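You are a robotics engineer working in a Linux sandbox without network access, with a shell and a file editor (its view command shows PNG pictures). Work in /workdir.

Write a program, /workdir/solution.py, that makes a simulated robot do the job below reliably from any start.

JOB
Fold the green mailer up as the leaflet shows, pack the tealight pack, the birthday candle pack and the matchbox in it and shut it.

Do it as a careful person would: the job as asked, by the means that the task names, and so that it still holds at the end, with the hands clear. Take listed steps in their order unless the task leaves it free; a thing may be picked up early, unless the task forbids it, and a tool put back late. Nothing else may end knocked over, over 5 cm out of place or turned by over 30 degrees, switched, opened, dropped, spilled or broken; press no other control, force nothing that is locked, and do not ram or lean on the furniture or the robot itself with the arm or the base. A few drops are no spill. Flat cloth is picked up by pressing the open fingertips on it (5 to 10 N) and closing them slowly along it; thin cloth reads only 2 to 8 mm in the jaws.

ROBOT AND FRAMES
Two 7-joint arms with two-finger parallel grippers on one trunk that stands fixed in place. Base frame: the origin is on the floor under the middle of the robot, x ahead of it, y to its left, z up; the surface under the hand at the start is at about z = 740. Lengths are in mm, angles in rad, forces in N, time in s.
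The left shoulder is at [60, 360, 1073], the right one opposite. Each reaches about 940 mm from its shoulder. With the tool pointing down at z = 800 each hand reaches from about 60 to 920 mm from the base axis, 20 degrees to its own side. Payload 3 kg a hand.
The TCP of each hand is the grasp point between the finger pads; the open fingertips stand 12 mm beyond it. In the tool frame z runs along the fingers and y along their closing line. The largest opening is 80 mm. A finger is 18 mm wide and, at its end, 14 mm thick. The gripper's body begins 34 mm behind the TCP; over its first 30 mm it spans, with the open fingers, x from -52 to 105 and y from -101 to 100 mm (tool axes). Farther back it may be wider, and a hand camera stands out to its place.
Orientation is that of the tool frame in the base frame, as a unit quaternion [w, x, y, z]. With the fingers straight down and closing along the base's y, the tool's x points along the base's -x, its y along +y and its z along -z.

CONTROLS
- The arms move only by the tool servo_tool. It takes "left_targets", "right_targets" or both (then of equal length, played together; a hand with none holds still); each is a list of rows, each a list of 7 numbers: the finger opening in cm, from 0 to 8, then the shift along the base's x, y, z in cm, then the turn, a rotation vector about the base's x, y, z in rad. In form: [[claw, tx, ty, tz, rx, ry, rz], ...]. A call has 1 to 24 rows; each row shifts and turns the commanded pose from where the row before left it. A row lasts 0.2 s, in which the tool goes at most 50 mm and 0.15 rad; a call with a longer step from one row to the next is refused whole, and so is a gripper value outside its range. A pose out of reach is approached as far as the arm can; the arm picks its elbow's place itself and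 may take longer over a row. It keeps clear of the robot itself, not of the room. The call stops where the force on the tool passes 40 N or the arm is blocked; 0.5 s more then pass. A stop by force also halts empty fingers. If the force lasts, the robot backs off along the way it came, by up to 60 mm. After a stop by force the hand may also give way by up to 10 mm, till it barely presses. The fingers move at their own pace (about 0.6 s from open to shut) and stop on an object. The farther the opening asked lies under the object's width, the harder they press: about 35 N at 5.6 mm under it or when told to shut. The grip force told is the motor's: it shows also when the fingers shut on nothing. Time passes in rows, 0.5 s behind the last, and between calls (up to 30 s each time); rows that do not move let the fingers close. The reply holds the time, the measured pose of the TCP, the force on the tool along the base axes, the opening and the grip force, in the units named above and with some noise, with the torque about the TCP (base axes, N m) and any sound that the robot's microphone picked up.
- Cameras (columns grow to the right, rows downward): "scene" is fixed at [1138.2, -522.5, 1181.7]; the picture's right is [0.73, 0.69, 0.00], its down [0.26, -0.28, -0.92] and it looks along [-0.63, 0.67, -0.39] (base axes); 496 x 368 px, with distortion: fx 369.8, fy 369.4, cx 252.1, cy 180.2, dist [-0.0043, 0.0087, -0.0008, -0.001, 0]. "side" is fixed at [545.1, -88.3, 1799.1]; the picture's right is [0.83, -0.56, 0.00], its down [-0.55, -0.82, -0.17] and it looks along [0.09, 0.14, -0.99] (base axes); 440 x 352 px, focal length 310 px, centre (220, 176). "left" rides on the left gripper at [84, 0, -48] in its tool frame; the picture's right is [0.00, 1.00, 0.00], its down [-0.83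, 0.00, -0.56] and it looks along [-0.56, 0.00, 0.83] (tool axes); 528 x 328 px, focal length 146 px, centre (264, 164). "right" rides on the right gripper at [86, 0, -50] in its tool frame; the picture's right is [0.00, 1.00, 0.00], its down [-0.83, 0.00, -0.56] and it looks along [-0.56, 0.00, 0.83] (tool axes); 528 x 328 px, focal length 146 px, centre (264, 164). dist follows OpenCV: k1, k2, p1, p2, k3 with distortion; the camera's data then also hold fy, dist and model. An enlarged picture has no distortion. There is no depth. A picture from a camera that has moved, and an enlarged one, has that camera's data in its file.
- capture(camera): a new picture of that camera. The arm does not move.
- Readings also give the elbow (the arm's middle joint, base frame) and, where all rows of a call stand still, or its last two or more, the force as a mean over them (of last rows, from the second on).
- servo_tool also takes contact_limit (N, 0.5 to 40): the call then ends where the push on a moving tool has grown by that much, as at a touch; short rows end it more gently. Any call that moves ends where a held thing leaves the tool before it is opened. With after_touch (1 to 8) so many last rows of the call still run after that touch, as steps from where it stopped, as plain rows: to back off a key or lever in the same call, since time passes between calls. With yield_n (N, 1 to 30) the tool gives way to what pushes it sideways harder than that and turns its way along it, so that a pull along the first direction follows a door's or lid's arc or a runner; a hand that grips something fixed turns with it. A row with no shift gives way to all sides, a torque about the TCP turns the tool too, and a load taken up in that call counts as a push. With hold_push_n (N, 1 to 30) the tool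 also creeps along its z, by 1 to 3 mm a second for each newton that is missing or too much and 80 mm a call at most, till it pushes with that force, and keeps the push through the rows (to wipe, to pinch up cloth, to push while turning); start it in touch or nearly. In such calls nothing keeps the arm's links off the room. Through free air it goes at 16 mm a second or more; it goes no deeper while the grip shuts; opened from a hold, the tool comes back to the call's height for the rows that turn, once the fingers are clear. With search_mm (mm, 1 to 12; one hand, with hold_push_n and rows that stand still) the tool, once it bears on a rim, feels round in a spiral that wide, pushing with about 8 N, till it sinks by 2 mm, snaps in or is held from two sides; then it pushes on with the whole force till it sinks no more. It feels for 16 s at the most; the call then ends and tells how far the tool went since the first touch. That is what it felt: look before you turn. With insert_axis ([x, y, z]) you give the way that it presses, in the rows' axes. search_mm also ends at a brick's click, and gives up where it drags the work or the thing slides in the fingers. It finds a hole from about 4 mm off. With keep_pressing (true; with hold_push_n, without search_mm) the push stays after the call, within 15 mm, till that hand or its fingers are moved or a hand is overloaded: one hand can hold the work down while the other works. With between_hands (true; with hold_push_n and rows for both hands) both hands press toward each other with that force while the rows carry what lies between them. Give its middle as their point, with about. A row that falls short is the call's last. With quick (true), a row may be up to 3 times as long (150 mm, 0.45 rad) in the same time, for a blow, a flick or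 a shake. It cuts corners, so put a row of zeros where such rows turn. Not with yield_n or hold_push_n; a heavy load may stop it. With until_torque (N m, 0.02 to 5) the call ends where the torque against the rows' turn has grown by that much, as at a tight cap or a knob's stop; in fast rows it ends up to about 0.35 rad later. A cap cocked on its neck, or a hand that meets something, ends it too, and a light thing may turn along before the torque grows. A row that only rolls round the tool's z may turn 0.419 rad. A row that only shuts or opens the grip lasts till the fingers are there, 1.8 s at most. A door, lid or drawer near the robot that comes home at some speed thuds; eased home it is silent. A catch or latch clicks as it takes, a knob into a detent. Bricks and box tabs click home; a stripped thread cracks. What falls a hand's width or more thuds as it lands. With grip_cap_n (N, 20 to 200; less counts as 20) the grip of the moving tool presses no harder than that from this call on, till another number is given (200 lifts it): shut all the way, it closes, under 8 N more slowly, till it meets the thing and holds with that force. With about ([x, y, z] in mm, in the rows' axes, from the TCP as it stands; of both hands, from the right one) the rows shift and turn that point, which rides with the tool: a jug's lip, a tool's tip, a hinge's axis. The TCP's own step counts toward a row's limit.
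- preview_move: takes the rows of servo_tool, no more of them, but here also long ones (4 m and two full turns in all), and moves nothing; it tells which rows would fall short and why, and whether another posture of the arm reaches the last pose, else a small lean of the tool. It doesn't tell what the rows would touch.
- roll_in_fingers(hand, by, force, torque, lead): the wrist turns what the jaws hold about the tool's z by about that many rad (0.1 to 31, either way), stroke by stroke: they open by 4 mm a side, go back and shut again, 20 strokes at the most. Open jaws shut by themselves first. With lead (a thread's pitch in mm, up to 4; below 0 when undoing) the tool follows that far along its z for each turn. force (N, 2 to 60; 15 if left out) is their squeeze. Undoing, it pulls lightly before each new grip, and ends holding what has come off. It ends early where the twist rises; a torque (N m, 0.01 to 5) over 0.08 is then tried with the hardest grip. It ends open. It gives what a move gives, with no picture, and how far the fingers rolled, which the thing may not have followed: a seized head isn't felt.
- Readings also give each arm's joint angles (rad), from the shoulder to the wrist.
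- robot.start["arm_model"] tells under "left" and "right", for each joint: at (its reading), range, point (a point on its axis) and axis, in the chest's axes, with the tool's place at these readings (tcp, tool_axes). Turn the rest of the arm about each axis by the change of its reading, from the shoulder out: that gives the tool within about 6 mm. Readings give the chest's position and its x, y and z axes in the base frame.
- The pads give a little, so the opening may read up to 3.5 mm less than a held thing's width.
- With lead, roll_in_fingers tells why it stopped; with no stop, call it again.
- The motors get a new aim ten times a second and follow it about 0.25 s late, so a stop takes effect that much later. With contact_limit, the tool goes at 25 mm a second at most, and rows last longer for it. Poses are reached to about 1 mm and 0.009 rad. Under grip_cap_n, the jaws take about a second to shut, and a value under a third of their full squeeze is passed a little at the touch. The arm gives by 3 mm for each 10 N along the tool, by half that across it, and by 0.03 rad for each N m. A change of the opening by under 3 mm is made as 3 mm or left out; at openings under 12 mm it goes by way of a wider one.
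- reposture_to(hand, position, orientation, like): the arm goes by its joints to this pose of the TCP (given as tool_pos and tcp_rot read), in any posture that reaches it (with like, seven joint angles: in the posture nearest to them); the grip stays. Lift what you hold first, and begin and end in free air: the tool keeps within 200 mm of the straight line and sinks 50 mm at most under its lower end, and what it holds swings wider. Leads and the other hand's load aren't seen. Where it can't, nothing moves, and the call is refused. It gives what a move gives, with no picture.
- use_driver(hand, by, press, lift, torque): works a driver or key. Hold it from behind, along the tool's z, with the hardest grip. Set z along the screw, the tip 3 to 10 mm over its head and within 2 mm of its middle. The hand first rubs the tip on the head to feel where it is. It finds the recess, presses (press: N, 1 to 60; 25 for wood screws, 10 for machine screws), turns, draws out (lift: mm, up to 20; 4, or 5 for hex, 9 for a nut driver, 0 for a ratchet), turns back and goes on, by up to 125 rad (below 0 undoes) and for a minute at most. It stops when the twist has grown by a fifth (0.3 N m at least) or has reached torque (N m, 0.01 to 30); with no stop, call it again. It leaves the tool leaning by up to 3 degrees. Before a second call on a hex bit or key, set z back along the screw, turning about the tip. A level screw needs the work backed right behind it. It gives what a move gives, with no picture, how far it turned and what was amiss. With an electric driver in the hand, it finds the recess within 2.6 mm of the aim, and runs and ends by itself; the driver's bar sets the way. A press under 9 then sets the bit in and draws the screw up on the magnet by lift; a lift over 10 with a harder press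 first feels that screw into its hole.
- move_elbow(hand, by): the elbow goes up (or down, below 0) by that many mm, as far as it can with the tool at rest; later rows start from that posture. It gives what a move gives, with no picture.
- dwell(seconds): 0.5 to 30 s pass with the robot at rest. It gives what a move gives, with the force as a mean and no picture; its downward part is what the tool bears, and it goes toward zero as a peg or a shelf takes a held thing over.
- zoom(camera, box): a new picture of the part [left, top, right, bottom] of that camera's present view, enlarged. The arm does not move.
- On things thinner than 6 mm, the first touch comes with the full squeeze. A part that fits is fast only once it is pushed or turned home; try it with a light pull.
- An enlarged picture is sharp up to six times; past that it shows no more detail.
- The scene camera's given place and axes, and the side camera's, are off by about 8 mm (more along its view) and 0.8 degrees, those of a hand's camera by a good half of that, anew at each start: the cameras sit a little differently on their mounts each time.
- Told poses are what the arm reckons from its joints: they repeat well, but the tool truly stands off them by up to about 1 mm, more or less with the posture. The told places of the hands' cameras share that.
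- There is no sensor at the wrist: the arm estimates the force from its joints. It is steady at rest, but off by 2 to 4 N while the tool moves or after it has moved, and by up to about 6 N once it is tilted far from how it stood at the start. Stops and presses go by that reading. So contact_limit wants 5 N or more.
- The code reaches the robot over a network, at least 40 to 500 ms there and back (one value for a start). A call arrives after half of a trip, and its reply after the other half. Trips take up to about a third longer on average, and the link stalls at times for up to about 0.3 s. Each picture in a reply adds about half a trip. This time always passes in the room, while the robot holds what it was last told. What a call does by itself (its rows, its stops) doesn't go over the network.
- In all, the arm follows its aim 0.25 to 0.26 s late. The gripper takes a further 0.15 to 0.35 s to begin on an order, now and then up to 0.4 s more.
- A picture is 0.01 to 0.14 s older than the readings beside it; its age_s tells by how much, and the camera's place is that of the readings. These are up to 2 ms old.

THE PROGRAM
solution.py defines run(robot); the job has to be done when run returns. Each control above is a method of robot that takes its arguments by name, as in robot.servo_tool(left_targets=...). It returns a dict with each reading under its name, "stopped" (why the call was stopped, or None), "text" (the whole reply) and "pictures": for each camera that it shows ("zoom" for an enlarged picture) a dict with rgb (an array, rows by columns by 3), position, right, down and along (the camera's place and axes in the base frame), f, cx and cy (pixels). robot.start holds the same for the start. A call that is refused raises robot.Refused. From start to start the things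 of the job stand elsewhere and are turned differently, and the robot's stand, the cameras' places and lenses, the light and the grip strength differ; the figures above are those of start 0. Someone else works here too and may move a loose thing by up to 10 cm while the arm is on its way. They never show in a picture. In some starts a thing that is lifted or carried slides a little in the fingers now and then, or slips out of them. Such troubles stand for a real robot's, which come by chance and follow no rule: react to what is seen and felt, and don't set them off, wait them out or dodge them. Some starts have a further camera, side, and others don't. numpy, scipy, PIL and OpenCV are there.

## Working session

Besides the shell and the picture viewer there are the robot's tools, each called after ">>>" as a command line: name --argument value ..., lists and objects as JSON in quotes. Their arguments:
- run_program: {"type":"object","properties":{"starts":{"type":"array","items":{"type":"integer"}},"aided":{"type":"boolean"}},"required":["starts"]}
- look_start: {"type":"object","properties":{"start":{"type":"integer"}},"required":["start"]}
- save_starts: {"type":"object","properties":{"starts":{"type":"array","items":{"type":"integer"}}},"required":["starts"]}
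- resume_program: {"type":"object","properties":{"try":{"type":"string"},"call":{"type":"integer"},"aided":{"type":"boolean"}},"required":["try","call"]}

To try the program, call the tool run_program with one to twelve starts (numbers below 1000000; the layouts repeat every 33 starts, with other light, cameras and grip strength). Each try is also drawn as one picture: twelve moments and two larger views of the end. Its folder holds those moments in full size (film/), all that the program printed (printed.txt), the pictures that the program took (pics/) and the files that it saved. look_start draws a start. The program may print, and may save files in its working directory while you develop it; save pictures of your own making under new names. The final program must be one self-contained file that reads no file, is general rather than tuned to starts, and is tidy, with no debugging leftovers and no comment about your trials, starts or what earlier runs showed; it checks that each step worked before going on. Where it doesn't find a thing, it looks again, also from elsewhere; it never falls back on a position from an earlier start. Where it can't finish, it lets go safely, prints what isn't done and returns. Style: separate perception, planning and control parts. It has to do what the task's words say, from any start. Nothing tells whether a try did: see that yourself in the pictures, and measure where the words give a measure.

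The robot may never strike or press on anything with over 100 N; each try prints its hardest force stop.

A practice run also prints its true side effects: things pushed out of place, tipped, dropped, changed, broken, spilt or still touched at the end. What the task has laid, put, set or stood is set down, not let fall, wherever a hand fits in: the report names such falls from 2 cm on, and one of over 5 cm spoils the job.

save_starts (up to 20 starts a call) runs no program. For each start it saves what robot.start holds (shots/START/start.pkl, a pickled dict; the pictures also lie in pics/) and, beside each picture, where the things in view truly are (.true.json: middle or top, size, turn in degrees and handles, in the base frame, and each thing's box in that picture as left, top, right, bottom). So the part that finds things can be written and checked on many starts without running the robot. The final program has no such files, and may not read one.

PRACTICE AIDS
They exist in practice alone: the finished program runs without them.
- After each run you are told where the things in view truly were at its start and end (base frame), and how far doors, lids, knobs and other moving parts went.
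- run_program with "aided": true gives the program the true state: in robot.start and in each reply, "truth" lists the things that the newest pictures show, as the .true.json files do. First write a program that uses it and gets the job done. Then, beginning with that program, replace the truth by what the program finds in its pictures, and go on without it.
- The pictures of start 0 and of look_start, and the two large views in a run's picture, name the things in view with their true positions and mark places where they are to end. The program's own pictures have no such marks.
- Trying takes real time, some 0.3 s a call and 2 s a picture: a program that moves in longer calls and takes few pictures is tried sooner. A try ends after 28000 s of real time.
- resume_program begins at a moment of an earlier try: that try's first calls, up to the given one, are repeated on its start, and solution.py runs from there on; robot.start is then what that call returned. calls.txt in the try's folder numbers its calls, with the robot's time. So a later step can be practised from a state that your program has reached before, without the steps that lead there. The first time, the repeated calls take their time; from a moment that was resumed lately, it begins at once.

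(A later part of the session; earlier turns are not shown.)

```bash
cd /workdir && awk 'length>120 {print FILENAME":"FNR": "$0}' src/*.py
```

```text
src/b_arm.py:6:     + [(-34, 0, -52, 22), (-34, 0, -70, 22), (94, 0, -62, 22), (58, 0, -80, 22), (0, 0, -125, 48), (0, 0, -165, 48)], float)
src/b_arm.py:12:     fingers = [(0, side * (pose.w / 2 + y), z, r) for side in (1, -1) for y, z, r in ((7, 2, 11), (8, -12, 12), (15, -26, 15))]
src/b_arm.py:46:             (330, 0, 60), (280, 0, 60), (230, 0, 60), (180, 25, 58), (135, 58, 50), (90, 85, 42), (55, 92, 40), (0, 55, 56))]
src/c_perception.py:175:         seen = (sample(view.free, probes) > 0.9).all(1) & (sample(view.glare, probes)[:, 0] * (sample(votes, probes)[:, 0] < 0) < 0.5)
src/c_perception.py:277:         state = {**state, name: max(values, key=lambda value: merit({**state, name: value}) - 4 * abs(value - first[name]))}
src/c_perception.py:307:     return {"x": around(state["x"], shift, step), "y": around(state["y"], shift, step), "yaw": around(state["yaw"], angle, step / 2)}
src/c_perception.py:350:               + row(200, [(-175, -110)], [(-70, -20)], 0.08) + row(105, [], [(-200, 200)], 0.12) + row(8, [], [(-200, 200)], 0.12))
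src/d_moves.py:20:         moves = [m._replace(work=[p.mirrored() for p in m.work], hold=[p.mirrored() for p in m.hold]) for m in self.moves]
src/d_moves.py:60:         return not poses or clearance(np.vstack([hand_balls(pose) for pose in poses]), spatial.cKDTree(self.card)).min() > 10
src/d_moves.py:121:         return [Move(hold=[self.touching.moved(UP * 4)], step=12), Move(hold=[self.touching.moved(-UP * self.sink)], step=1.5)]
src/d_moves.py:152:         return [Move(hold=[self.grip.opened(60)], step=12), Move(hold=[self.grip], rest=4), Move(hold=[self.grip.moved(-UP)])]
src/d_moves.py:159:     return WallGrip(lambda angle, w: pinching({"front": angle}, "front", x, -116, 270 - lean, camera, w), folds["front"])
src/d_moves.py:176:         point = self.hinge + heading(self.out) * (radius * c + CARD / 2 * s - feed) + UP * (CARD / 2 * (1 - c) + radius * s)
src/d_moves.py:265:         moves = [Move(work=[grip.opened(40).backed(45)]), Move(work=[grip.opened(40)], step=12), Move(work=[grip], rest=4),
src/d_moves.py:303:                  Move(work=[grip(back, ramp(back, (90, -15), (155, -42)), 30) for back in spaced(145, 90, 10)], step=12),
src/d_moves.py:327:     holds = [flap_holder(x) for x in (-170, -205)] if first else [front_grip(folds, -60, 40, camera) for camera in (-1, 1)]
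src/d_moves.py:420:     for gate, lean, flip in itertools.product(((190 * side, -40), (230 * side, -70), (110 * side, -160)), (0, 6), (0, 180)):
src/d_moves.py:437:         scripts.append(Script(carry(size[1], [], grip.under(origin), [at_level(leaving, CARRY_HEIGHT)], leaving), [folds]))
src/d_moves.py:490:         scripts.append(Script(held(rim_holder(lean), grip(folds["tuck"], 60).backed(50), moves), [walled(folds)]).on(side))
src/d_moves.py:511:         return roof(lid, ramp(lid, (-14, 132), (38, 124), (55, 119), (70, 107)), ramp(lid, (15, 40), (38, 38), (56, 33), (70, 30)),
src/d_moves.py:540:             Move(work=[astride.opened(w) for w in spaced(80, astride.w, 5)] + [astride.towards(lowered(lid), 0.5)], step=4),
src/d_moves.py:557:     return [Script(held(rim_holder(lean), first, moves + homing), [walled(folds)]).on(side) for lean in (78, 70) for side in "+-"]
src/e_planner.py:42:         covers = np.concatenate([balls[:, :, links], np.zeros(balls[:, :, links, :1].shape) + arm.radius[links, None]], 3)
src/e_planner.py:63:         effort = [np.abs(found[role][0][:, 0] - now[hands[role]]).max(1) + np.abs(found[role][0][:, 0, 2]) for role in roles]
src/e_planner.py:95:             plans = [self.assess(script, frame, room, dict(zip(("work", "hold"), order)), now) for order in (HANDS, HANDS[::-1])]
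src/e_planner.py:133:             route = self.search({hand: stops[hand] + [q + d for q in stops[hand][:2] for d in SIDESTEPS] for hand in HANDS})
src/e_steps.py:54:             apart = spatial.cKDTree(np.vstack([self.fixed, ROBOT_STAND])[:, :2]).query(cells, distance_upper_bound=20)[0] > 20
src/e_steps.py:58:             top = apply(self.frame @ on_table(there["x"], there["y"], there["yaw"]), at_height(footprint(other.size), 0))
src/e_steps.py:63:             floors = [(lambda cells: within(cells) > 12, CARD)] + [upon(*item) for item in self.packed.items() if item[0] != pack]
src/e_steps.py:83:     return [Step("stand the front wall up", lambda world: fold_front(world.mailer), {"front": 85}, lambda f: f["front"] > 70)]
src/e_steps.py:88:     return [Step("stand a wing up", lambda world: stand_wing(side), {wing: 63}, lambda f: f[wing] > 45 or f["back"] > 25),
src/e_steps.py:89:             Step("stand the back wall up", lambda world: fold_back(side, world.mailer), {"back": 79, "lid": -11, wing: 47},
src/e_steps.py:112:     return Step("pack the " + pack.name, lambda world: stow(pack.size, world.origin(pack), SLOTS[pack], world.mailer), {},
src/e_steps.py:122:             Step("fold the tuck flap", lambda world: bend_tuck(world.mailer), {"tuck": 68, "lid": -19}, lambda f: f["tuck"] > 42),
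src/e_steps.py:183:         return all(self.free(way[i], (max(self.margins[0], min(4 * i, 11)), self.margins[1])) for i in reversed(range(len(way))))
src/e_steps.py:190:         cost = ((np.hypot(grid[:, 0], grid[:, 1]) - 570) / 50) ** 2 + (grid[:, 1] / 110) ** 2 + (askew / 20) ** 2 + away / 100
src/e_steps.py:216:                 if not len(leg) or not self.planner.choose(slide_step("", leg).scripts(world), world.frame, self.room, self.now, 0.3):
src/e_steps.py:227:             plan = self.planner.choose(step.scripts(world), world.frame, world.without(step.pack).room(), self.now, GOOD_SCORE)
src/e_steps.py:289:         headings = [math.degrees(math.atan2(y - state["y"], x - state["x"])) - world.mailer["yaw"] for x, y in SHOULDERS]
src/f_control.py:48:             stopped = self.servo({hand: self.rows(hand, path[:ROWS_PER_CALL]) for hand, path in steps.items()}, **options)
src/f_control.py:62:             # Card that springs from between the fingers or against them is no harm: both hands take up their aims again.
src/f_control.py:166:         points = np.vstack([points[::1 + len(points) // 60] + d for d in np.vstack([np.eye(3), -np.eye(3)[:2]]) * margin])
src/g_job.py:66:         self.travel(self.planner.route(self.control.joints(), {hand: self.planner.parks[hand][0] for hand in HANDS}) or [])
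src/g_job.py:79:         outlines = [apply(frame_of(state), at_height(footprint(pack.size), 0))[:, :2] for pack, state in self.world.packs.items()]
src/g_job.py:80:         self.world = self.world._replace(fixed=np.vstack([find_leaflet(wide), find_cloth(wide, self.world.table, outlines)]))
src/g_job.py:108:                 views = past_mailer(self.eyes.look(pack_points(pack, state), 25) + views, mailer, state["z"] + pack.size[2])
src/g_job.py:126:             plan = self.planner.choose(step.scripts(world), world.frame, world.without(step.pack).room(), self.control.joints())
src/g_job.py:186:         elif self.follow({"work": move.work, "hold": move.hold}, step=move.step, rest=move.rest, carrying=bool(move.width),
src/g_job.py:219:         self.load = np.linalg.inv(rigid(taking.R, taking.p)) @ self.correction @ frame_of(self.world.packs[self.step.pack])
```

```bash
cd /workdir && sed -n 1,330p src/d_moves.py
```

```text
# ------------------------------------------ planning: the moves of each step
# A step is a script for a working hand and a holding hand, written in the
# mailer frame for the side of positive x and mirrored for the other.

FIRM, GENTLE = 200, 20
Move = namedtuple("Move", "work hold step rest limit push grip spare dwell width free cue",
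                  defaults=((), (), 45.0, 0, None, None, FIRM, False, 0.0, None, False, None))
ARM_STIFFNESS = 3.0
TABS = 2
RIM, GRIP_DEPTH, CARRY_HEIGHT = 66.5, 11.0, 52.0
LID_PANELS = ("lid", "wing+", "wing-", "tuck")
WALLS_UP = [{"front": 85, "back": 82, "lid": -12}]


class Script:
    def __init__(self, moves, states, penalty=0.0):
        self.moves, self.states, self.penalty = moves, states, penalty

    def mirrored(self):
        moves = [m._replace(work=[p.mirrored() for p in m.work], hold=[p.mirrored() for p in m.hold]) for m in self.moves]
        return Script(moves, [{other_side(k): v for k, v in folds.items()} for folds in self.states], self.penalty)

    def on(self, side):
        return self if side == "+" else self.mirrored()

    def card(self):
        return np.vstack([mailer_points(folds)[::2] for folds in self.states])

    def paths(self):
        """Both hands' poses in step with each other, from cruising height down and up again."""
        paths = {role: [getattr(self.moves[0], role)[0]] for role in ("work", "hold") if getattr(self.moves[0], role)}
        for move in self.moves:
            for i in range(max(len(move.work), len(move.hold))):
                for role, path in paths.items():
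                    poses = getattr(move, role)
                    path.append(poses[min(i, len(poses) - 1)] if poses else path[-1])
        paths = {role: [cruising(path[0])] + path[1:] + [cruising(path[-1])] for role, path in paths.items()}
        return {role: paths[role][:1] + path for role, path in subdivide(paths, 50, 0.25).items()}

    def balls(self):
        return np.vstack([hand_balls(pose) for path in self.paths.values() for pose in path])

    def pressed(self):
        """The places where the holding hand bears on the table."""
        tips = np.vstack([hand_balls(pose)[[-6, -3], :3] for pose in self.paths.get("hold", [])] + [np.zeros((1, 3))])
        return tips[tips[:, 2] < 15]

    def misses_card(self):
        """Whether the working hand keeps off the mailer in the moves that may not touch it."""
        poses, last = [], self.paths["work"][0]
        for move in self.moves:
            if move.free:
                poses += subdivide({"work": [last, *move.work]}, 25, 0.2)["work"]
            last = move.work[-1] if move.work else last
        return not poses or clearance(np.vstack([hand_balls(pose) for pose in poses]), spatial.cKDTree(self.card)).min() > 10


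CRUISE = 300.0


def lowest_point(pose):
    balls = hand_balls(pose)
    return (balls[:, 2] - balls[:, 3]).min()


def cruising(pose):
    """The pose lifted, in the mailer frame, over all that stands on the table."""
    return pose.moved(UP * max(0.0, CRUISE - lowest_point(pose)))


def spaced(first, last, step):
    return np.linspace(first, last, math.ceil(abs(last - first) / step) + 1)


def downward(camera):
    """Fingers down, with the camera's side of the hand at this heading."""
    return turn("z", camera) @ np.diag([1.0, -1.0, -1.0])


def leaning(R, towards, degrees):
    return turn(heading(towards + 90), degrees) @ R


def placed(point, R, w, local=(0, 0, TIP)):
    """The pose that puts a point of the tool at a place."""
    return Pose(np.asarray(point, float) - R @ np.asarray(local, float), R, w)


def on_panel(folds, name, x, y, z=CARD / 2):
    return apply(panel_frames(folds)[name], (x, y, z))


def outer_face(point, push, camera, slope, w=0.0, overlap=0.0):
    """A finger's outer face at a point, facing the heading push and leaning back by slope."""
    R = leaning(downward(push + 90 * camera), push + 180, slope)
    return placed(point, R, w, (0, camera * (w / 2 + FINGER), TIP - overlap))


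def poking(point, push, R):
    """The shut fingertips behind a point of a panel that they push along its normal push."""
    local = R.T @ push
    return placed(point - push * (9 * abs(local[0]) + FINGER * abs(local[1])), R, 0.0)


class Press:
    """Both open fingertips pressing on level card; the wrist leans to the heading towards,
    and the hand's aim lies by sink under the card."""

    def __init__(self, x, y, towards, lean=38.0, sink=5.5, z=CARD, w=80.0):
        R = leaning(downward(towards + 180), towards, lean)
        self.touching = placed((x, y, z), R, w, (-9 if lean > 0 else 9, 0, TIP))
        self.over = self.touching.moved(UP * 24)
        self.sink = sink

    def down(self):
        return [Move(hold=[self.touching.moved(UP * 4)], step=12), Move(hold=[self.touching.moved(-UP * self.sink)], step=1.5)]

    def up(self):
        return [Move(hold=[self.touching.moved(UP * 2.5)], step=2), Move(hold=[self.over], step=10)]


class WallGrip:
    """Jaws round a wall, which they hold upright and press on the table; grip gives their pose
    for an angle of the wall and an opening."""

    def __init__(self, grip, angle, newtons=9.0):
        self.grip, self.angle, self.sink = grip, angle, UP * newtons / ARM_STIFFNESS
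        self.over = grip(angle, 40).backed(30).moved(UP * 15)

    def down(self):
        return [Move(hold=[self.grip(self.angle, 40)], step=12), Move(hold=[self.grip(self.angle, 0)], rest=4),
                Move(hold=[self.grip(self.angle, 0).moved(-self.sink / 2), self.grip(90, 0).moved(-self.sink)], step=3)]

    def up(self):
        return [Move(hold=[self.grip(90, 0)]), Move(hold=[self.grip(90, 40)], rest=3),
                Move(hold=[self.grip(90, 40).backed(30).moved(UP * 15)], step=15)]


class Pinch:
    """Jaws round a panel, where it stands."""

    def __init__(self, grip):
        self.grip = grip
        self.over = grip.opened(60).backed(45)

    def down(self):
        return [Move(hold=[self.grip.opened(60)], step=12), Move(hold=[self.grip], rest=4), Move(hold=[self.grip.moved(-UP)])]

    def up(self):
        return [Move(hold=[self.grip.opened(60)], rest=3), Move(hold=[self.over], step=15)]


def front_grip(folds, x, lean, camera):
    return WallGrip(lambda angle, w: pinching({"front": angle}, "front", x, -116, 270 - lean, camera, w), folds["front"])


def ear_grip(folds, elevation):
    """Holds the back wall by its ear of negative x, as long as that is not turned in."""
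    return WallGrip(lambda angle, w: pinching({"back": angle}, "back_ear+", 127, 98, elevation, -1, w).mirrored(),
                    folds["back"], 12.0)


class Flap:
    """A finger's outer face working a flap that lies on the table and points to the heading out."""

    def __init__(self, x, y, out, length, camera, w=80.0):
        self.hinge, self.out, self.length, self.camera, self.w = np.array([x, y, 0.0]), out, length, camera, w

    def finger(self, angle, radius, slope, feed=0.0, overlap=0.0):
        c, s = cos_sin(angle)
        point = self.hinge + heading(self.out) * (radius * c + CARD / 2 * s - feed) + UP * (CARD / 2 * (1 - c) + radius * s)
        return outer_face(point, self.out + 180, self.camera, slope, self.w, overlap)

    def at(self, angle, slid=5.0):
        """The finger pushing the flap, once that is off the table."""
        if angle >= 90:
            return self.finger(angle, self.length - 11, 0, slid)
        return self.finger(angle, self.length, ramp(angle, (10, 0), (42, 6), (60, 10), (90, 0)), slid,
                           ramp(angle, (10, 6), (20, 11)))

    def lift(self, top, slid=5.0):
        """The finger bears on the cut edge and takes it up by friction, then pushes on to the angle top."""
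        apart = self.finger(0, self.length + 7, -1)
        arc = [self.finger(a, self.length - ramp(a, (0, 4), (42, 3)), ramp(a, (0, -1), (6, 0), (42, 6)),
                           ramp(a, (0, 0), (6, 3), (42, 7))) for a in range(0, 43, 2)]
        onward = [self.finger(a, self.length, ramp(a, (42, 6), (60, 10), (90, 0)), ramp(a, (42, 9), (75, slid)),
                              ramp(a, (42, 2), (85, 11))) if a < 90 else self.at(a, slid)
                  for a in spaced(50, top, 10)]
        return [Move(work=[apart.moved(UP * 6)], step=12),
                Move(work=[apart, self.finger(0, self.length + 1, -1), self.finger(0, self.length - 2, -1)], step=3.5),
                Move(work=arc[:5], step=1.0, rest=3), Move(work=arc[5:], step=3.5),
                Move(work=onward, step=10)]

    def over(self):
        return self.finger(0, self.length + 7, -1).moved(UP * 25)


def pinching(folds, name, x, y, elevation, camera, w):
    """Jaws round a side panel at a point of the flat blank; the wrist lies outward, turned towards the lid."""
    to_wrist, side = heading(elevation), heading(elevation + 90 * camera)
    R = np.c_[side, np.cross(-to_wrist, side), -to_wrist]
    return Pose(np.array([x, y, CARD / 2]), R, w).under(panel_frames(folds)[name])


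def flap_holder(x=-195.0):
    """Holds the blank by the flat side flap of negative x, clear of the walls and the lid."""
    return Press(x, 0, 180, 30, 6.1)


def base_holder(x):
    """Holds the box by its base, close behind the front wall."""
    return Press(x, -25, 90, -10, 6.1)


def rim_holder(lean):
    """Holds the box by the top of the side wall of negative x, from the side, clear of the lid's way."""
    hold = Press(-86.3, 0, 180, lean, 4.5, RIM + 1.4, 70.0)
    hold.over = hold.over.moved((-25, 0, 0))
    return hold


def held(hold, first, moves, entry=None):
    """The moves of the working hand, from the pose first on, while the other hand holds the card down."""
    approach = [entry, first] if entry else [first]
    return [Move(work=approach, hold=[hold.over]), *hold.down(), *moves, *hold.up()]


def fold_front(folds):
    """Lifts the front wall and bends it far over, so that it springs back to upright. The holding
    hand starts on the base and then makes room."""
    scripts = []
    for y, lean in ((125, 30), (150, 15)):
        for side, camera in itertools.product((side for side in "+-" if folds["wing" + side] < 30), (1, -1)):
            wall, near, far = Flap(28, -59, 270, 64.4, camera), Press(28, 45, 90, 30), Press(28, y, 90, lean)
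            moves = [Move(work=[wall.over()], hold=[near.over]), *near.down(), *wall.lift(62),
                     Move(work=[wall.at(45), wall.at(30, -8)], step=8), *near.up(), Move(hold=[far.over]), *far.down(),
                     Move(work=[wall.at(a) for a in spaced(30, 154, 10)], step=8, dwell=7.0),
                     Move(work=[wall.at(a) for a in (130, 110, 90, 65)] + [wall.at(65).moved((0, -12, 15))], step=14),
                     *far.up()]
            scripts.append(Script(moves, [{"front": 90, "wing-": folds[other_side("wing" + side)]}]).on(side))
    return scripts


def slide(folds, way, load):
    """Takes the mailer by its front wall, or by a raised wing while that wall lies flat, and slides it
    through the places of way. These, and the points load on what is packed, are given in its own frame."""
    if folds["front"] > 40:
        frames = panel_frames(folds)
        near = spatial.cKDTree(np.vstack(load + [apply(frames[name], PANEL_POINTS[name]) for name in LID_PANELS]))
        deep, shallow = ([grip for x, lean in ((30, 0), (-30, 0), (30, -25), (-30, 25)) for camera in (1, -1)
                          for grip in [pinching(folds, "front", x, y, 270 - lean, camera, 0.0)]
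                          if clearance(hand_balls(grip.opened(40)), near).min() > 1] for y in (-100, -116))
        grips = deep or shallow
    else:
        grips = [pinching({"wing+": 72}, "wing+", 115, 198, elevation, camera, 0.0).on(side)
                 for side in "+-" if folds["wing" + side] > 45 for elevation in (0, 25, -20) for camera in (1, -1)]
    scripts = []
    for grip in grips:
        last = grip.under(way[-1])
        moves = [Move(work=[grip.opened(40).backed(45)]), Move(work=[grip.opened(40)], step=12), Move(work=[grip], rest=4),
                 Move(work=[grip.under(place) for place in way], step=12, rest=2),
                 Move(work=[last.opened(40)], rest=3), Move(work=[last.opened(40).backed(45)], step=15)]
        scripts.append(Script(moves, [folds]))
    return scripts


def stand_wing(side):
    """Lifts a wing of the lid off the table, to serve as a handle for the back wall."""
    scripts = []
    for hold in (Press(-50, 185, 225, 38), Press(-60, 200, 180, 38), Press(-50, 170, 270, 38)):
        for camera in (1, -1):
            wing = Flap(77, 202, 0, 53.8, camera)
            moves = wing.lift(125)
            moves.append(Move(work=[wing.at(90), wing.at(50), wing.at(50).moved((12, 0, 10))], step=12))
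            scripts.append(Script(held(hold, wing.over(), moves), [{"front": 85, "wing+": 90}]).on(side))
    return scripts


def fold_back(side, folds):
    """Swings the back wall far over by the lid's wing; the lid is bent back, so that it stays out of the way."""
    def grip(back, lid, wing, w=0.0):
        return pinching({"back": back, "lid": lid, "wing+": wing}, "wing+", 115, 200, elevation, camera, w)

    def swung(back):
        lid = ramp(back, (0, 0), (30, -5), (105, -26), (155, -42))
        return grip(back, lid, ramp(back, (0, 74), (40, 60), (100, 30)))

    first = max(folds["back"], 0)
    found = first, folds["lid"], max(folds["wing" + side], ramp(first, (0, 72), (25, 0)))
    scripts = []
    hold = base_holder(-32)
    for elevation, camera in ((30, -1), (15, -1), (15, 1)):
        moves = [Move(work=[grip(*found, 50).backed(45)], hold=[hold.over]), *hold.down(),
                 Move(work=[grip(*found, 50)], step=12), Move(work=[grip(*found)], rest=5, width=CARD),
                 Move(work=[swung(back) for back in spaced(first, 116, 8)], step=12, rest=2), *hold.up(),
                 Move(hold=[hold.over.moved((0, 0, 50)), hold.over.moved((-40, -70, 110))], step=20),
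                 Move(work=[swung(back) for back in spaced(122, 152, 6)], step=8, dwell=7.0),
                 Move(work=[grip(back, ramp(back, (90, -15), (155, -42)), 30) for back in spaced(145, 90, 10)], step=12),
                 Move(work=[grip(90, -15, 30, 50)], rest=4), Move(work=[grip(90, -15, 30, 50).backed(50)], step=15)]
        scripts.append(Script(moves, [{"front": 85}]).on(side))
    return scripts


EAR_POKES = {  # by the ear's angle: the heading of the wrist and its lean
    "front": [((0, -30, 35), (90, -30, 35), (125, -28, 28))],
    "back": [((0, -5, 41), (20, -5, 40), (40, -5, 35), (60, -15, 25), (80, -38, 15), (100, -48, 15), (125, -68, 15))],
}


def fold_ear(wall, side, folds, first):
    """Turns an ear of an upright wall in, and far enough for it to stay in. The fingertips keep to one
    spot on the ear, for any sliding would tip the wall."""
    name, sign = wall + "_ear+", 1 if wall == "back" else -1
    found = folds[wall] if first or wall == "back" else 90
    most = 131 if first and wall == "front" else 140

    def poke(ear):
        towards, lean = (np.interp(ear, *np.array(style).T[[0, k]]) for k in (1, 2))
        T = panel_frames({wall: ramp(ear, (10, found), (70, max(found, 87))), name: ear})[name]
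        return poking(apply(T, (132.5, sign * 91, 0)), T[:3, 2], leaning(downward(towards), towards, lean))

    holds = [flap_holder(x) for x in (-170, -205)] if first else [front_grip(folds, -60, 40, camera) for camera in (-1, 1)]
    scripts = []
    for style in EAR_POKES[wall]:
        behind = poke(0).moved((2, 20 * sign, 0))
```

```bash
cd /workdir && sed -n 330,560p src/d_moves.py; cat src/e_planner.py
```

```text
        behind = poke(0).moved((2, 20 * sign, 0))
        moves = [Move(work=[behind], step=20), Move(work=[poke(ear) for ear in spaced(0, most, 9)], step=9, dwell=6.0),
                 Move(work=[poke(ear) for ear in (120, 105, 90, 78, 66)] + [poke(66).backed(40)], step=14)]
        scripts += [Script(held(hold, behind.moved((35, 0, 35)), moves), WALLS_UP).on(side) for hold in holds]
    return scripts


def raise_side(side, folds):
    """Stands the tip of a side flap up as a handle, and carries the outer wall up by it."""
    def grip(outer, w=0.0):
        inner = ramp(outer, (0, 56), (20, 46), (88, 15))
        return pinching({"outer+": outer, "top+": 8, "inner+": inner}, "inner+", 211, 0, 0, -1, w)

    flap = Flap(160, 0, 0, 62, 1)
    moves = flap.lift(95) + [
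        Move(work=[flap.at(70), flap.at(40).moved((10, 0, 0)), flap.at(40).moved((10, 0, 35))], step=12),
        Move(work=[grip(0, 70).backed(45)]), Move(work=[grip(0, 70)], step=12), Move(work=[grip(0)], rest=4),
        Move(work=[grip(outer) for outer in spaced(0, 88, 8)], step=10, dwell=4.0),
        Move(work=[grip(outer) for outer in (75, 65, 55)], step=12), Move(work=[grip(55, 50)], rest=3),
        Move(work=[grip(55, 50).backed(45)], step=15)]
    return [Script(held(front_grip(folds, -60, 40, camera), flap.over(), moves), WALLS_UP).on(side)
            for camera in (-1, 1)]


def roll_side(side, folds, first):
    """Rolls a raised side flap over the ears. One finger bends the inner wall over and down while the
    other backs the outer wall; the palm flattens the wall's top, and the jaws bring the tabs to their slots."""
    def astride(z, slope, w, x=90.3):
        return placed((x, 0, z), leaning(downward(270), 0, slope), w, (0, -w / 2, TIP))

    def upright(z, w):
        return Pose(np.array([84.5, 0.0, z]), downward(270), w)

    def pressing(w, newtons, rest, **more):
        return Move(work=[upright(35, w)], push=newtons, rest=rest, **more)

    flatten = [pressing(34, 4.0, 8), pressing(34, 24.0, 23, dwell=6.0), pressing(34, 4.0, 10), pressing(20, 4.0, 4),
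               pressing(0, 3.0, 10), pressing(0, 18.0, 8, grip=GENTLE), pressing(0, 28.0, 23, grip=GENTLE)]
    seat = pressing(14, 20.0, 15, dwell=2.0)
    again = [move._replace(spare=True) for move in flatten] + [seat]
    moves = [
        Move(work=[astride(38, 35, 60, 120)], step=10),
        Move(work=[astride(37, 35, 60)], step=6),
        Move(work=[astride(35, 28, 56), astride(32, 20, 52), astride(30, 10, 47), astride(29, 0, 42)], step=4),
        Move(work=[astride(29, 0, w) for w in range(38, 13, -4)], rest=2),
        Move(work=[upright(39, 14)], step=2), pressing(14, 14.0, 8), *flatten, seat, *again, *again,
        Move(work=[upright(42, 26)], rest=3), Move(work=[upright(92, 26)], step=12),
        Move(work=[upright(110, 26).moved((80, -60, 0))], step=20)]
    holds = [ear_grip(folds, elevation) for elevation in (55, 60)] if first else [
        front_grip(folds, -60, 40, camera) for camera in (-1, 1)]
    return [Script(held(hold, astride(38, 35, 60, 250), moves), WALLS_UP).on(side) for hold in holds]


def walled(folds):
    """The fold angles of the box with all four walls done."""
    return {**folds, **side_folds("+"), **side_folds("-")}


def pack_grip(size, flip, lean, offset):
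    """The open jaws round the top of a pack's long sides, in the pack's frame."""
    point = heading(flip) * offset + UP * (size[2] - GRIP_DEPTH)
    return placed(point, leaning(downward(flip), flip, lean), size[1] + 14)


def at_level(pose, z):
    return Pose(np.array([*pose.p[:2], z]), pose.R, pose.w)


def carry(width, entry, taking, way, leaving):
    """Takes a pack at the pose taking, carries it along the way and lets it go at the pose leaving."""
    holding = {"grip": GENTLE, "width": width}
    over = at_level(leaving, way[-1].p[2])
    return [Move(work=entry + [taking.moved(UP * 80)], free=True),
            Move(work=[taking.moved(UP * (GRIP_DEPTH + 6))], step=20, free=True, cue="aim"),
            Move(work=[taking.moved(UP * (GRIP_DEPTH + 5))], step=5), Move(work=[taking], step=5, limit=10.0),
            Move(work=[taking.opened(0)], rest=7, **holding),
            Move(work=[at_level(taking, CARRY_HEIGHT).opened(0)], step=15, cue="lifted", **holding),
            Move(work=[at_level(way[0], CARRY_HEIGHT).opened(0)], step=20, free=True, **holding),
            Move(work=[pose.opened(0) for pose in way + [over]], step=15, cue="check load", **holding),
            Move(work=[over.opened(0)], step=10, **holding),
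            Move(work=[leaving.opened(0)], step=10, limit=10.0, **holding),
            Move(work=[leaving.opened(width + 6)], rest=3, grip=GENTLE),
            Move(work=[over.opened(width + 6)], step=15)]


def stow(size, origin, slot, folds):
    """Carries a pack round the lid and over the front wall to its slot in the box. There the hand's camera is
    over the front wall, and the palm stays over the rim."""
    side = math.copysign(1, origin[0, 3])
    scripts = []
    for gate, lean, flip in itertools.product(((190 * side, -40), (230 * side, -70), (110 * side, -160)), (0, 6), (0, 180)):
        grip = pack_grip(size, flip, lean, slot[1] + 12)
        taking = grip.under(origin)
        leaving = grip.under(rigid(turn("z", 270 - flip), slot))
        leaving = at_level(leaving, max(leaving.p[2], RIM + 2.5 + 0.4 * lean - PALM))
        way = [Pose(np.array([*p, RIM + 32]), leaving.R, 0.0) for p in (gate, leaving.p[:2] - (0, 35))]
        entry = [Pose(np.array([*gate, RIM + 90]), taking.R, taking.w)]
        scripts.append(Script(carry(size[1], entry, taking, way, leaving), [folds], lean / 100))
    return scripts


def set_aside(size, origin, goal, folds):
    """Carries a pack to another place on the table."""
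    scripts = []
    for lean, flip in itertools.product((0, 8), (0, 180)):
        grip = pack_grip(size, flip, lean, 0)
        leaving = grip.under(goal).moved(UP * 2)
        scripts.append(Script(carry(size[1], [], grip.under(origin), [at_level(leaving, CARRY_HEIGHT)], leaving), [folds]))
    return scripts


def drag(size, origin, shift, headings, folds):
    """Presses the shut fingertips on a pack and draws it over the table; the wrist leans to one of the headings."""
    scripts = []
    for lean, towards, roll in itertools.product((20, 35, 48), headings, (0, 180)):
        R = leaning(downward(towards + roll), towards, lean)
        touching = placed(origin[:3, 3] + UP * size[2], R, 0.0, (-9 if roll else 9, 0, TIP))
        pressing = touching.moved(-UP * 7 / ARM_STIFFNESS)
        moves = [Move(work=[touching.moved(heading(towards) * 90 + UP * 130), touching.moved(UP * 40)], free=True),
                 Move(work=[touching.moved(UP * 7)], step=15, cue="aim"),
                 Move(work=[touching.moved(UP * 6)], step=15), Move(work=[pressing], step=2, rest=2, cue="lifted"),
                 Move(work=[pressing.moved(shift)], step=8, rest=2, free=True),
                 Move(work=[touching.moved(shift + UP * 30)], step=10),
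                 Move(work=[cruising(touching.moved(shift + heading(towards) * 40))], free=True)]
        scripts.append(Script(moves, [folds]))
    return scripts


def fold_wing(side, folds):
    """Bends a wing of the lid far over, while the other hand holds the lid by the tuck flap."""
    lid = {name: folds[name] for name in ("back", "lid", "tuck")}
    first = min(folds["wing" + side], 60) - 10

    def poke(wing):
        T = panel_frames({**lid, "wing+": wing})["wing+"]
        towards = ramp(wing, (0, 15), (60, -15), (120, -45), (153, -55))
        return poking(apply(T, (123, 201, 0)), T[:3, 2], leaning(downward(towards), towards, lean))

    scripts = []
    for (x, elevation, lean), camera in itertools.product(((-15, 110, 40), (-45, 130, 40), (-45, 130, 28)), (1, -1)):
        hold, behind = Pinch(pinching(lid, "tuck", x, 286, elevation, camera, 0.0)), poke(first - 20)
        moves = [Move(work=[behind], step=15),
                 Move(work=[poke(wing) for wing in spaced(first, 153, 9)], step=9, dwell=6.0),
                 Move(work=[poke(wing) for wing in (130, 110, 90, 70)] + [poke(70).backed(40)], step=14)]
        scripts.append(Script(held(hold, behind.backed(50), moves), [walled(lid)]).on(side))
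    return scripts


def bend_tuck(folds):
    """Takes the tuck flap by its edge and turns it over; the lid leans back meanwhile, to spare the wrist."""
    def grip(tuck, w=0.0):
        lid = ramp(tuck, (folds["tuck"], folds["lid"]), (40, -20), (120, -42))
        return pinching({"back": folds["back"], "lid": lid, "tuck": tuck}, "tuck", 0, 287, elevation, -1, w)

    scripts = []
    for elevation, lean, side in itertools.product((82, 68), (78, 70), "+-"):
        moves = [Move(work=[grip(folds["tuck"], 60)], step=12), Move(work=[grip(folds["tuck"])], rest=4, width=CARD),
                 Move(work=[grip(tuck) for tuck in spaced(folds["tuck"], 120, 8)], step=10, dwell=6.0),
                 Move(work=[grip(tuck) for tuck in (105, 90, 70)], step=12), Move(work=[grip(70, 50)], rest=3),
                 Move(work=[grip(70, 50).backed(45)], step=15)]
        scripts.append(Script(held(rim_holder(lean), grip(folds["tuck"], 60).backed(50), moves), [walled(folds)]).on(side))
    return scripts


def shut_lid(folds):
    """Takes the lid and the tuck flap between the fingertips like a roof, lowers both till the flap's edge
    is behind the front wall, and presses the lid home with the rear finger. The flap is bent no farther than
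    it must be, for its spring against the front wall is what keeps the lid shut."""
    def spots(lid, tuck, front=48.0, rear=48.0):
        frames = panel_frames({"back": 90, "lid": lid, "tuck": tuck})
        return apply(frames["tuck"], (0, 238.6 + front, 0)), apply(frames["lid"], (0, 238.6 - rear, 0))

    def finger(point, rear, tilt, w):
        return placed(point, leaning(downward(0), 270, tilt), w, (0, -rear * w / 2, TIP))

    def roof(*state):
        front, rear = spots(*state)
        _, run, rise = rear - front
        return finger(front, -1, math.degrees(math.atan2(rise, run)), math.hypot(run, rise))

    def lowered(lid):
        return roof(lid, ramp(lid, (-14, 132), (38, 124), (55, 119), (70, 107)), ramp(lid, (15, 40), (38, 38), (56, 33), (70, 30)),
                    ramp(lid, (-14, 22), (56, 48)))

    def pressing(lid, tilt, w):
        return finger(spots(lid, 0)[1], 1, tilt, w).moved(UP * FINGER * cos_sin(max(0, -tilt))[1])

    def from_upright():
        found, bent = min(folds["lid"] + folds["back"] - 90, 0), min(folds["tuck"], 110)
        astride, front = lowered(-10), spots(-10, 131, 40)[0]

        def bending(tuck):
            """The front finger on the flap: by its outer edge while the flap rises, then by its inner edge."""
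            lid = ramp(tuck, (bent, found), (131, -10))
            outer = FINGER if lid + tuck < 90 else 0.0
            point = spots(lid, tuck, ramp(tuck, (105, 34), (131, 40)) + outer)[0] + (0, outer, 0)
            return finger(point, -1, 0, 72)

        down = [bending(tuck) for tuck in spaced(bent - 20, 131, 7)]
        return down[0].moved(UP * 25), [
            Move(work=down, step=6),
            Move(work=[finger(front, -1, 0, w) for w in spaced(72, astride.w, 5)] + [astride], step=4, rest=2),
            Move(work=[lowered(lid) for lid in spaced(-7, 38, 3)], step=6),
            Move(work=[lowered(lid) for lid in spaced(38, 56, 3)], step=5)]

    def from_half_open():
        lid = min(folds["lid"], 56)
        astride = roof(folds["lid"], folds["tuck"], ramp(lid, (38, 48), (56, 33)))
        return astride.opened(80).backed(45), [
            Move(work=[astride.opened(80)], step=8),
            Move(work=[astride.opened(w) for w in spaced(80, astride.w, 5)] + [astride.towards(lowered(lid), 0.5)], step=4),
            Move(work=[lowered(lid) for lid in spaced(lid, 56, 3)], step=4, rest=2)]

    shut = pressing(90, 0, 22)
    tucking = [Move(work=[lowered(lid) for lid in spaced(56, 70, 2)], step=3, limit=15.0),
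               Move(work=[pressing(70, 16, w) for w in spaced(lowered(70).w, 66, 4)], step=4, rest=2),
               Move(work=[pressing(lid, ramp(lid, (70, 16), (76, 0), (88, -16)), 66) for lid in spaced(70, 88, 2)],
                    step=4, limit=20.0),
               Move(work=[pressing(88, -16, w) for w in spaced(66, 22, 4)], step=4, rest=2),
               Move(work=[pressing(88, tilt, 22) for tilt in spaced(-16, 0, 4)], step=4)]
    homing = [Move(work=[shut], push=16.0, rest=12), Move(work=[shut], push=29.0, rest=15, dwell=6.0),
              Move(work=[shut.moved(UP * 2), shut.moved(UP * 12)], step=2), Move(work=[shut.moved(UP * 40)], step=10)]
    if folds["lid"] > 66:
        first, moves = shut.moved(UP * 65), [Move(work=[shut.moved(UP * 3)], step=3, limit=20.0)]
    else:
        first, moves = from_half_open() if folds["lid"] > 20 else from_upright()
        moves += tucking
    return [Script(held(rim_holder(lean), first, moves + homing), [walled(folds)]).on(side) for lean in (78, 70) for side in "+-"]
# --------------------------------------------------------- planning: the arms

PASSING_GAP = 45.0
JOINT_STRIDE = np.array([0.9, 0.9, 1.2, 0.9, 1.6, 1.4, 2.8])
SIDESTEPS = np.array([(0.35, -0.1, 0, 0, 0, 0, 0), (-0.35, -0.1, 0, 0, 0, 0, 0), (0, -0.5, 0, 0, 0, 0, 0)])
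Plan = namedtuple("Plan", "script hands postures score route")
Room = namedtuple("Room", "table obstacles")


class Planner:
    """Chooses among the variants of a step, and finds the hands, postures and routes for it."""

    def __init__(self, arms):
        self.arms = arms
        self.parks = {hand: self.park_postures(hand) for hand in HANDS}
        self.refused = {hand: [] for hand in HANDS}

    def park_postures(self, hand):
        arm = self.arms[hand]
        outward = -arm.sign * arm.axis[0][2]
        return [np.array([outward * swing, lean, 0, elbow, 0, math.pi - elbow - lean, -0.8])
                for swing, lean, elbow in ((0.35, -0.6, 2.2), (0.0, -0.9, 2.2), (0.9, -0.4, 2.0))]

    def tracks(self, hand, path, card, obstacles):
        """The joint paths on which this arm can follow the poses, best first, with their scores."""
        arm, other = self.arms[hand], self.arms[other_hand(hand)]
        q = arm.postures(path[len(path) // 2])
        for pose in path[len(path) // 2::-1]:
            if len(q):
                q, reached = arm.solve(q, pose, 4)
                q = q[reached]
        history = np.zeros((len(q), 0, 7))
        for pose in path:
            if len(q):
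                q, reached = arm.solve(q, pose, 4)
                keep = reached & (arm.freedom(q) > 0.06)
                q, history = q[keep], np.concatenate([history, q[:, None]], 1)[keep]
        if not len(q):
            return None
        balls = arm.balls(history[:, ::2].reshape(-1, 7)).reshape(len(q), -1, len(arm.link), 3)
        links = (arm.link >= 2) & (arm.link < 6)
        covers = np.concatenate([balls[:, :, links], np.zeros(balls[:, :, links, :1].shape) + arm.radius[links, None]], 3)
        room = np.minimum.reduce([
            (covers[..., 2] - covers[..., 3]).min((1, 2)) - TABLE_Z - 20,
            arm.own_gap(balls).min(1) + 15,
            gap(balls, arm.radius, other.centre[other.link == 0], other.radius[other.link == 0]).min(1) - 38,
            clearance(covers, card).min((1, 2)) + 10,
            clearance(covers, obstacles).min((1, 2))])
        speed = np.abs(np.diff(history, axis=1)).max((1, 2))
        score = np.minimum.reduce([arm.freedom(history).min(1) / 0.3, room / 30, (0.9 - speed) / 0.5])
        order = np.argsort(-score)[:12]
        return history[order], balls[order], score[order]

    def assess(self, script, frame, room, hands, now):
        """The best plan for a script with this hand for each role, or None."""
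        card, found = spatial.cKDTree(apply(frame, script.card)), {}
        for role, path in script.paths.items():
            found[role] = self.tracks(hands[role], [pose.under(frame) for pose in path], card, room.obstacles)
            if found[role] is None:
                return None
        roles = list(found)
        score = found[roles[0]][2]
        effort = [np.abs(found[role][0][:, 0] - now[hands[role]]).max(1) + np.abs(found[role][0][:, 0, 2]) for role in roles]
        if len(roles) == 2:
            a, b = (found[role] for role in roles)
            arm_a, arm_b = (self.arms[hands[role]] for role in roles)
            apart = np.array([self.arms_gap(arm_a, one, arm_b, b[1]).min(1) for one in a[1]])
            score = np.minimum(np.minimum(score[:, None], b[2]), (apart - 10) / 30)
            effort = [effort[0][:, None] + effort[1]]
        merit = np.minimum(score, 1.0) + 0.05 * np.minimum(score, 2.0) - 0.015 * effort[0]
        best = np.unravel_index(np.argmax(merit), merit.shape)
        postures = {hands[role]: found[role][0][i] for role, i in zip(roles, best)}
        return Plan(script, hands, postures, float(merit[best]) - script.penalty, None)

    @staticmethod
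    def arms_gap(arm_a, balls_a, arm_b, balls_b):
        """Least distance of the arms; the scripts themselves keep the two grippers apart."""
        links_a, links_b = arm_a.link < 6, arm_b.link < 6
        return np.minimum(gap(balls_a[..., links_a, :], arm_a.radius[links_a], balls_b, arm_b.radius),
                          gap(balls_a, arm_a.radius, balls_b[..., links_b, :], arm_b.radius[links_b]))

    @staticmethod
    def fits(script, frame, room):
        """Whether the hands keep off all that they should, and the table bears what they press."""
        balls = np.c_[apply(frame, script.balls[:, :3]), script.balls[:, 3]]
        return (clearance(balls, room.obstacles).min() > 2 and script.misses_card
                and inside(room.table, apply(frame, script.pressed)).min() > 8)

    def choose(self, scripts, frame, room, now, enough=0.9):
        """The best plan among the scripts and both ways of sharing the roles, or None."""
        best = None
        for script in scripts:
            if not self.fits(script, frame, room):
                continue
            plans = [self.assess(script, frame, room, dict(zip(("work", "hold"), order)), now) for order in (HANDS, HANDS[::-1])]
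            for plan in sorted(filter(None, plans), key=lambda plan: -plan.score):
                if plan.score > (best.score if best else 0.0):
                    route = self.route(now, self.first_postures(plan.postures, now))
                    best = best if route is None else plan._replace(route=route)
            if best and best.score > enough:
                break
        return best

    def hop(self, hand, origin, target, other_q):
        """Postures that lead from one to another over all that is on the table and past the other arm, or None."""
        arm, other = self.arms[hand], self.arms[other_hand(hand)]
        moving = arm.link >= 3

        def heights(balls):
            return (balls[:, moving, 2] - arm.radius[moving]).min(1) - TABLE_Z

        if np.abs(target - origin).max() < 0.02:
            return []
        fewest = math.ceil((np.abs(target - origin) / JOINT_STRIDE).max()) + 1
        for count in (fewest, fewest + 1, fewest + 4):
            stops = np.linspace(origin, target, count)
            for _ in range(4):
                stops[1:-1, 3] -= np.maximum(CRUISE + 20 - heights(arm.balls(stops))[1:-1], 0) / 450
            balls = arm.balls(np.vstack([np.linspace(a, b, 8) for a, b in zip(stops, stops[1:])]))
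            checks = ((heights(balls), CRUISE - 25), (arm.own_gap(balls), 0),
                      (gap(balls, arm.radius, other.balls(other_q), other.radius), PASSING_GAP))
            free = [values.min() > min(wanted, values[0] - 3, values[-1] - 3) for values, wanted in checks]
            if free[0]:
                taken = all(np.abs(stops[1:] - q).max(1).min() > 0.15 for q in self.refused[hand])
                return list(stops[1:]) if all(free) and taken and arm.freedom(stops[1:]).min() > 0.02 else None
        return None

    def route(self, now, goal):
        """Joint moves, one arm at a time, from the postures now to the goal's, or None."""
        stops = {hand: [now[hand], goal[hand]] + self.parks[hand] for hand in HANDS}
        route = self.search(stops)
        if route is None:
            route = self.search({hand: stops[hand] + [q + d for q in stops[hand][:2] for d in SIDESTEPS] for hand in HANDS})
        return route

    def search(self, stops):
        """A way through each arm's stops, from the first to the second."""
        ways = {(0, 0): []}
        queue = [(0, 0)]
        for state in queue:
            if (1, 1) in ways:
                return ways[1, 1]
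            for k, hand in enumerate(HANDS):
                other_q = stops[HANDS[1 - k]][state[1 - k]]
                for i, q in enumerate(stops[hand]):
                    after = (i, state[1]) if k == 0 else (state[0], i)
                    if after in ways or not self.apart(hand, q, other_q, after == (1, 1)):
                        continue
                    hop = self.hop(hand, stops[hand][state[k]], q, other_q)
                    if hop is not None:
                        ways[after] = ways[state] + [(hand, q) for q in hop]
                        queue.append(after)
        return None

    def apart(self, hand, q, other_q, planned):
        arm, other = self.arms[hand], self.arms[other_hand(hand)]
        return planned or gap(arm.balls(q), arm.radius, other.balls(other_q), other.radius)[0] > PASSING_GAP

    def first_postures(self, postures, now):
        """Where both arms begin, for joint paths of one or both; an arm without a part rests out of the way."""
        goal = {hand: path[0] for hand, path in postures.items()}
        for hand, busy in (HANDS, HANDS[::-1]):
            if hand not in postures:
                arm, balls = self.arms[hand], self.arms[busy].balls(postures[busy])
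                choices = [now[hand]] + self.parks[hand]
                gaps = [gap(balls, self.arms[busy].radius, arm.balls(q), arm.radius).min() for q in choices]
                goal[hand] = choices[int(np.argmax(np.minimum(gaps, 80)))]
        return goal

    def vantage(self, hand, target, bearing, tilt, now):
        """A route to where this hand's camera looks down on a target, or None."""
        arm = self.arms[hand]
        R = leaning(downward(bearing + 180), bearing + 180, tilt)
        pose = cruising(Pose(np.zeros(3), R, 80.0)).moved(UP * 15)
        back = (pose.p[2] + 50) * math.tan(math.radians(22 + tilt)) - 84
        q = arm.postures(pose.moved((*target[:2], TABLE_Z) - heading(bearing) * back))
        q = q[(arm.freedom(q) > 0.15) & (arm.own_gap(arm.balls(q)) > 0)]
        if not len(q):
            return None
        q = q[np.argmin(np.abs(q - now[hand]).max(1) + np.abs(q[:, 2]))]
        return self.route(now, self.first_postures({hand: q[None]}, now))
```

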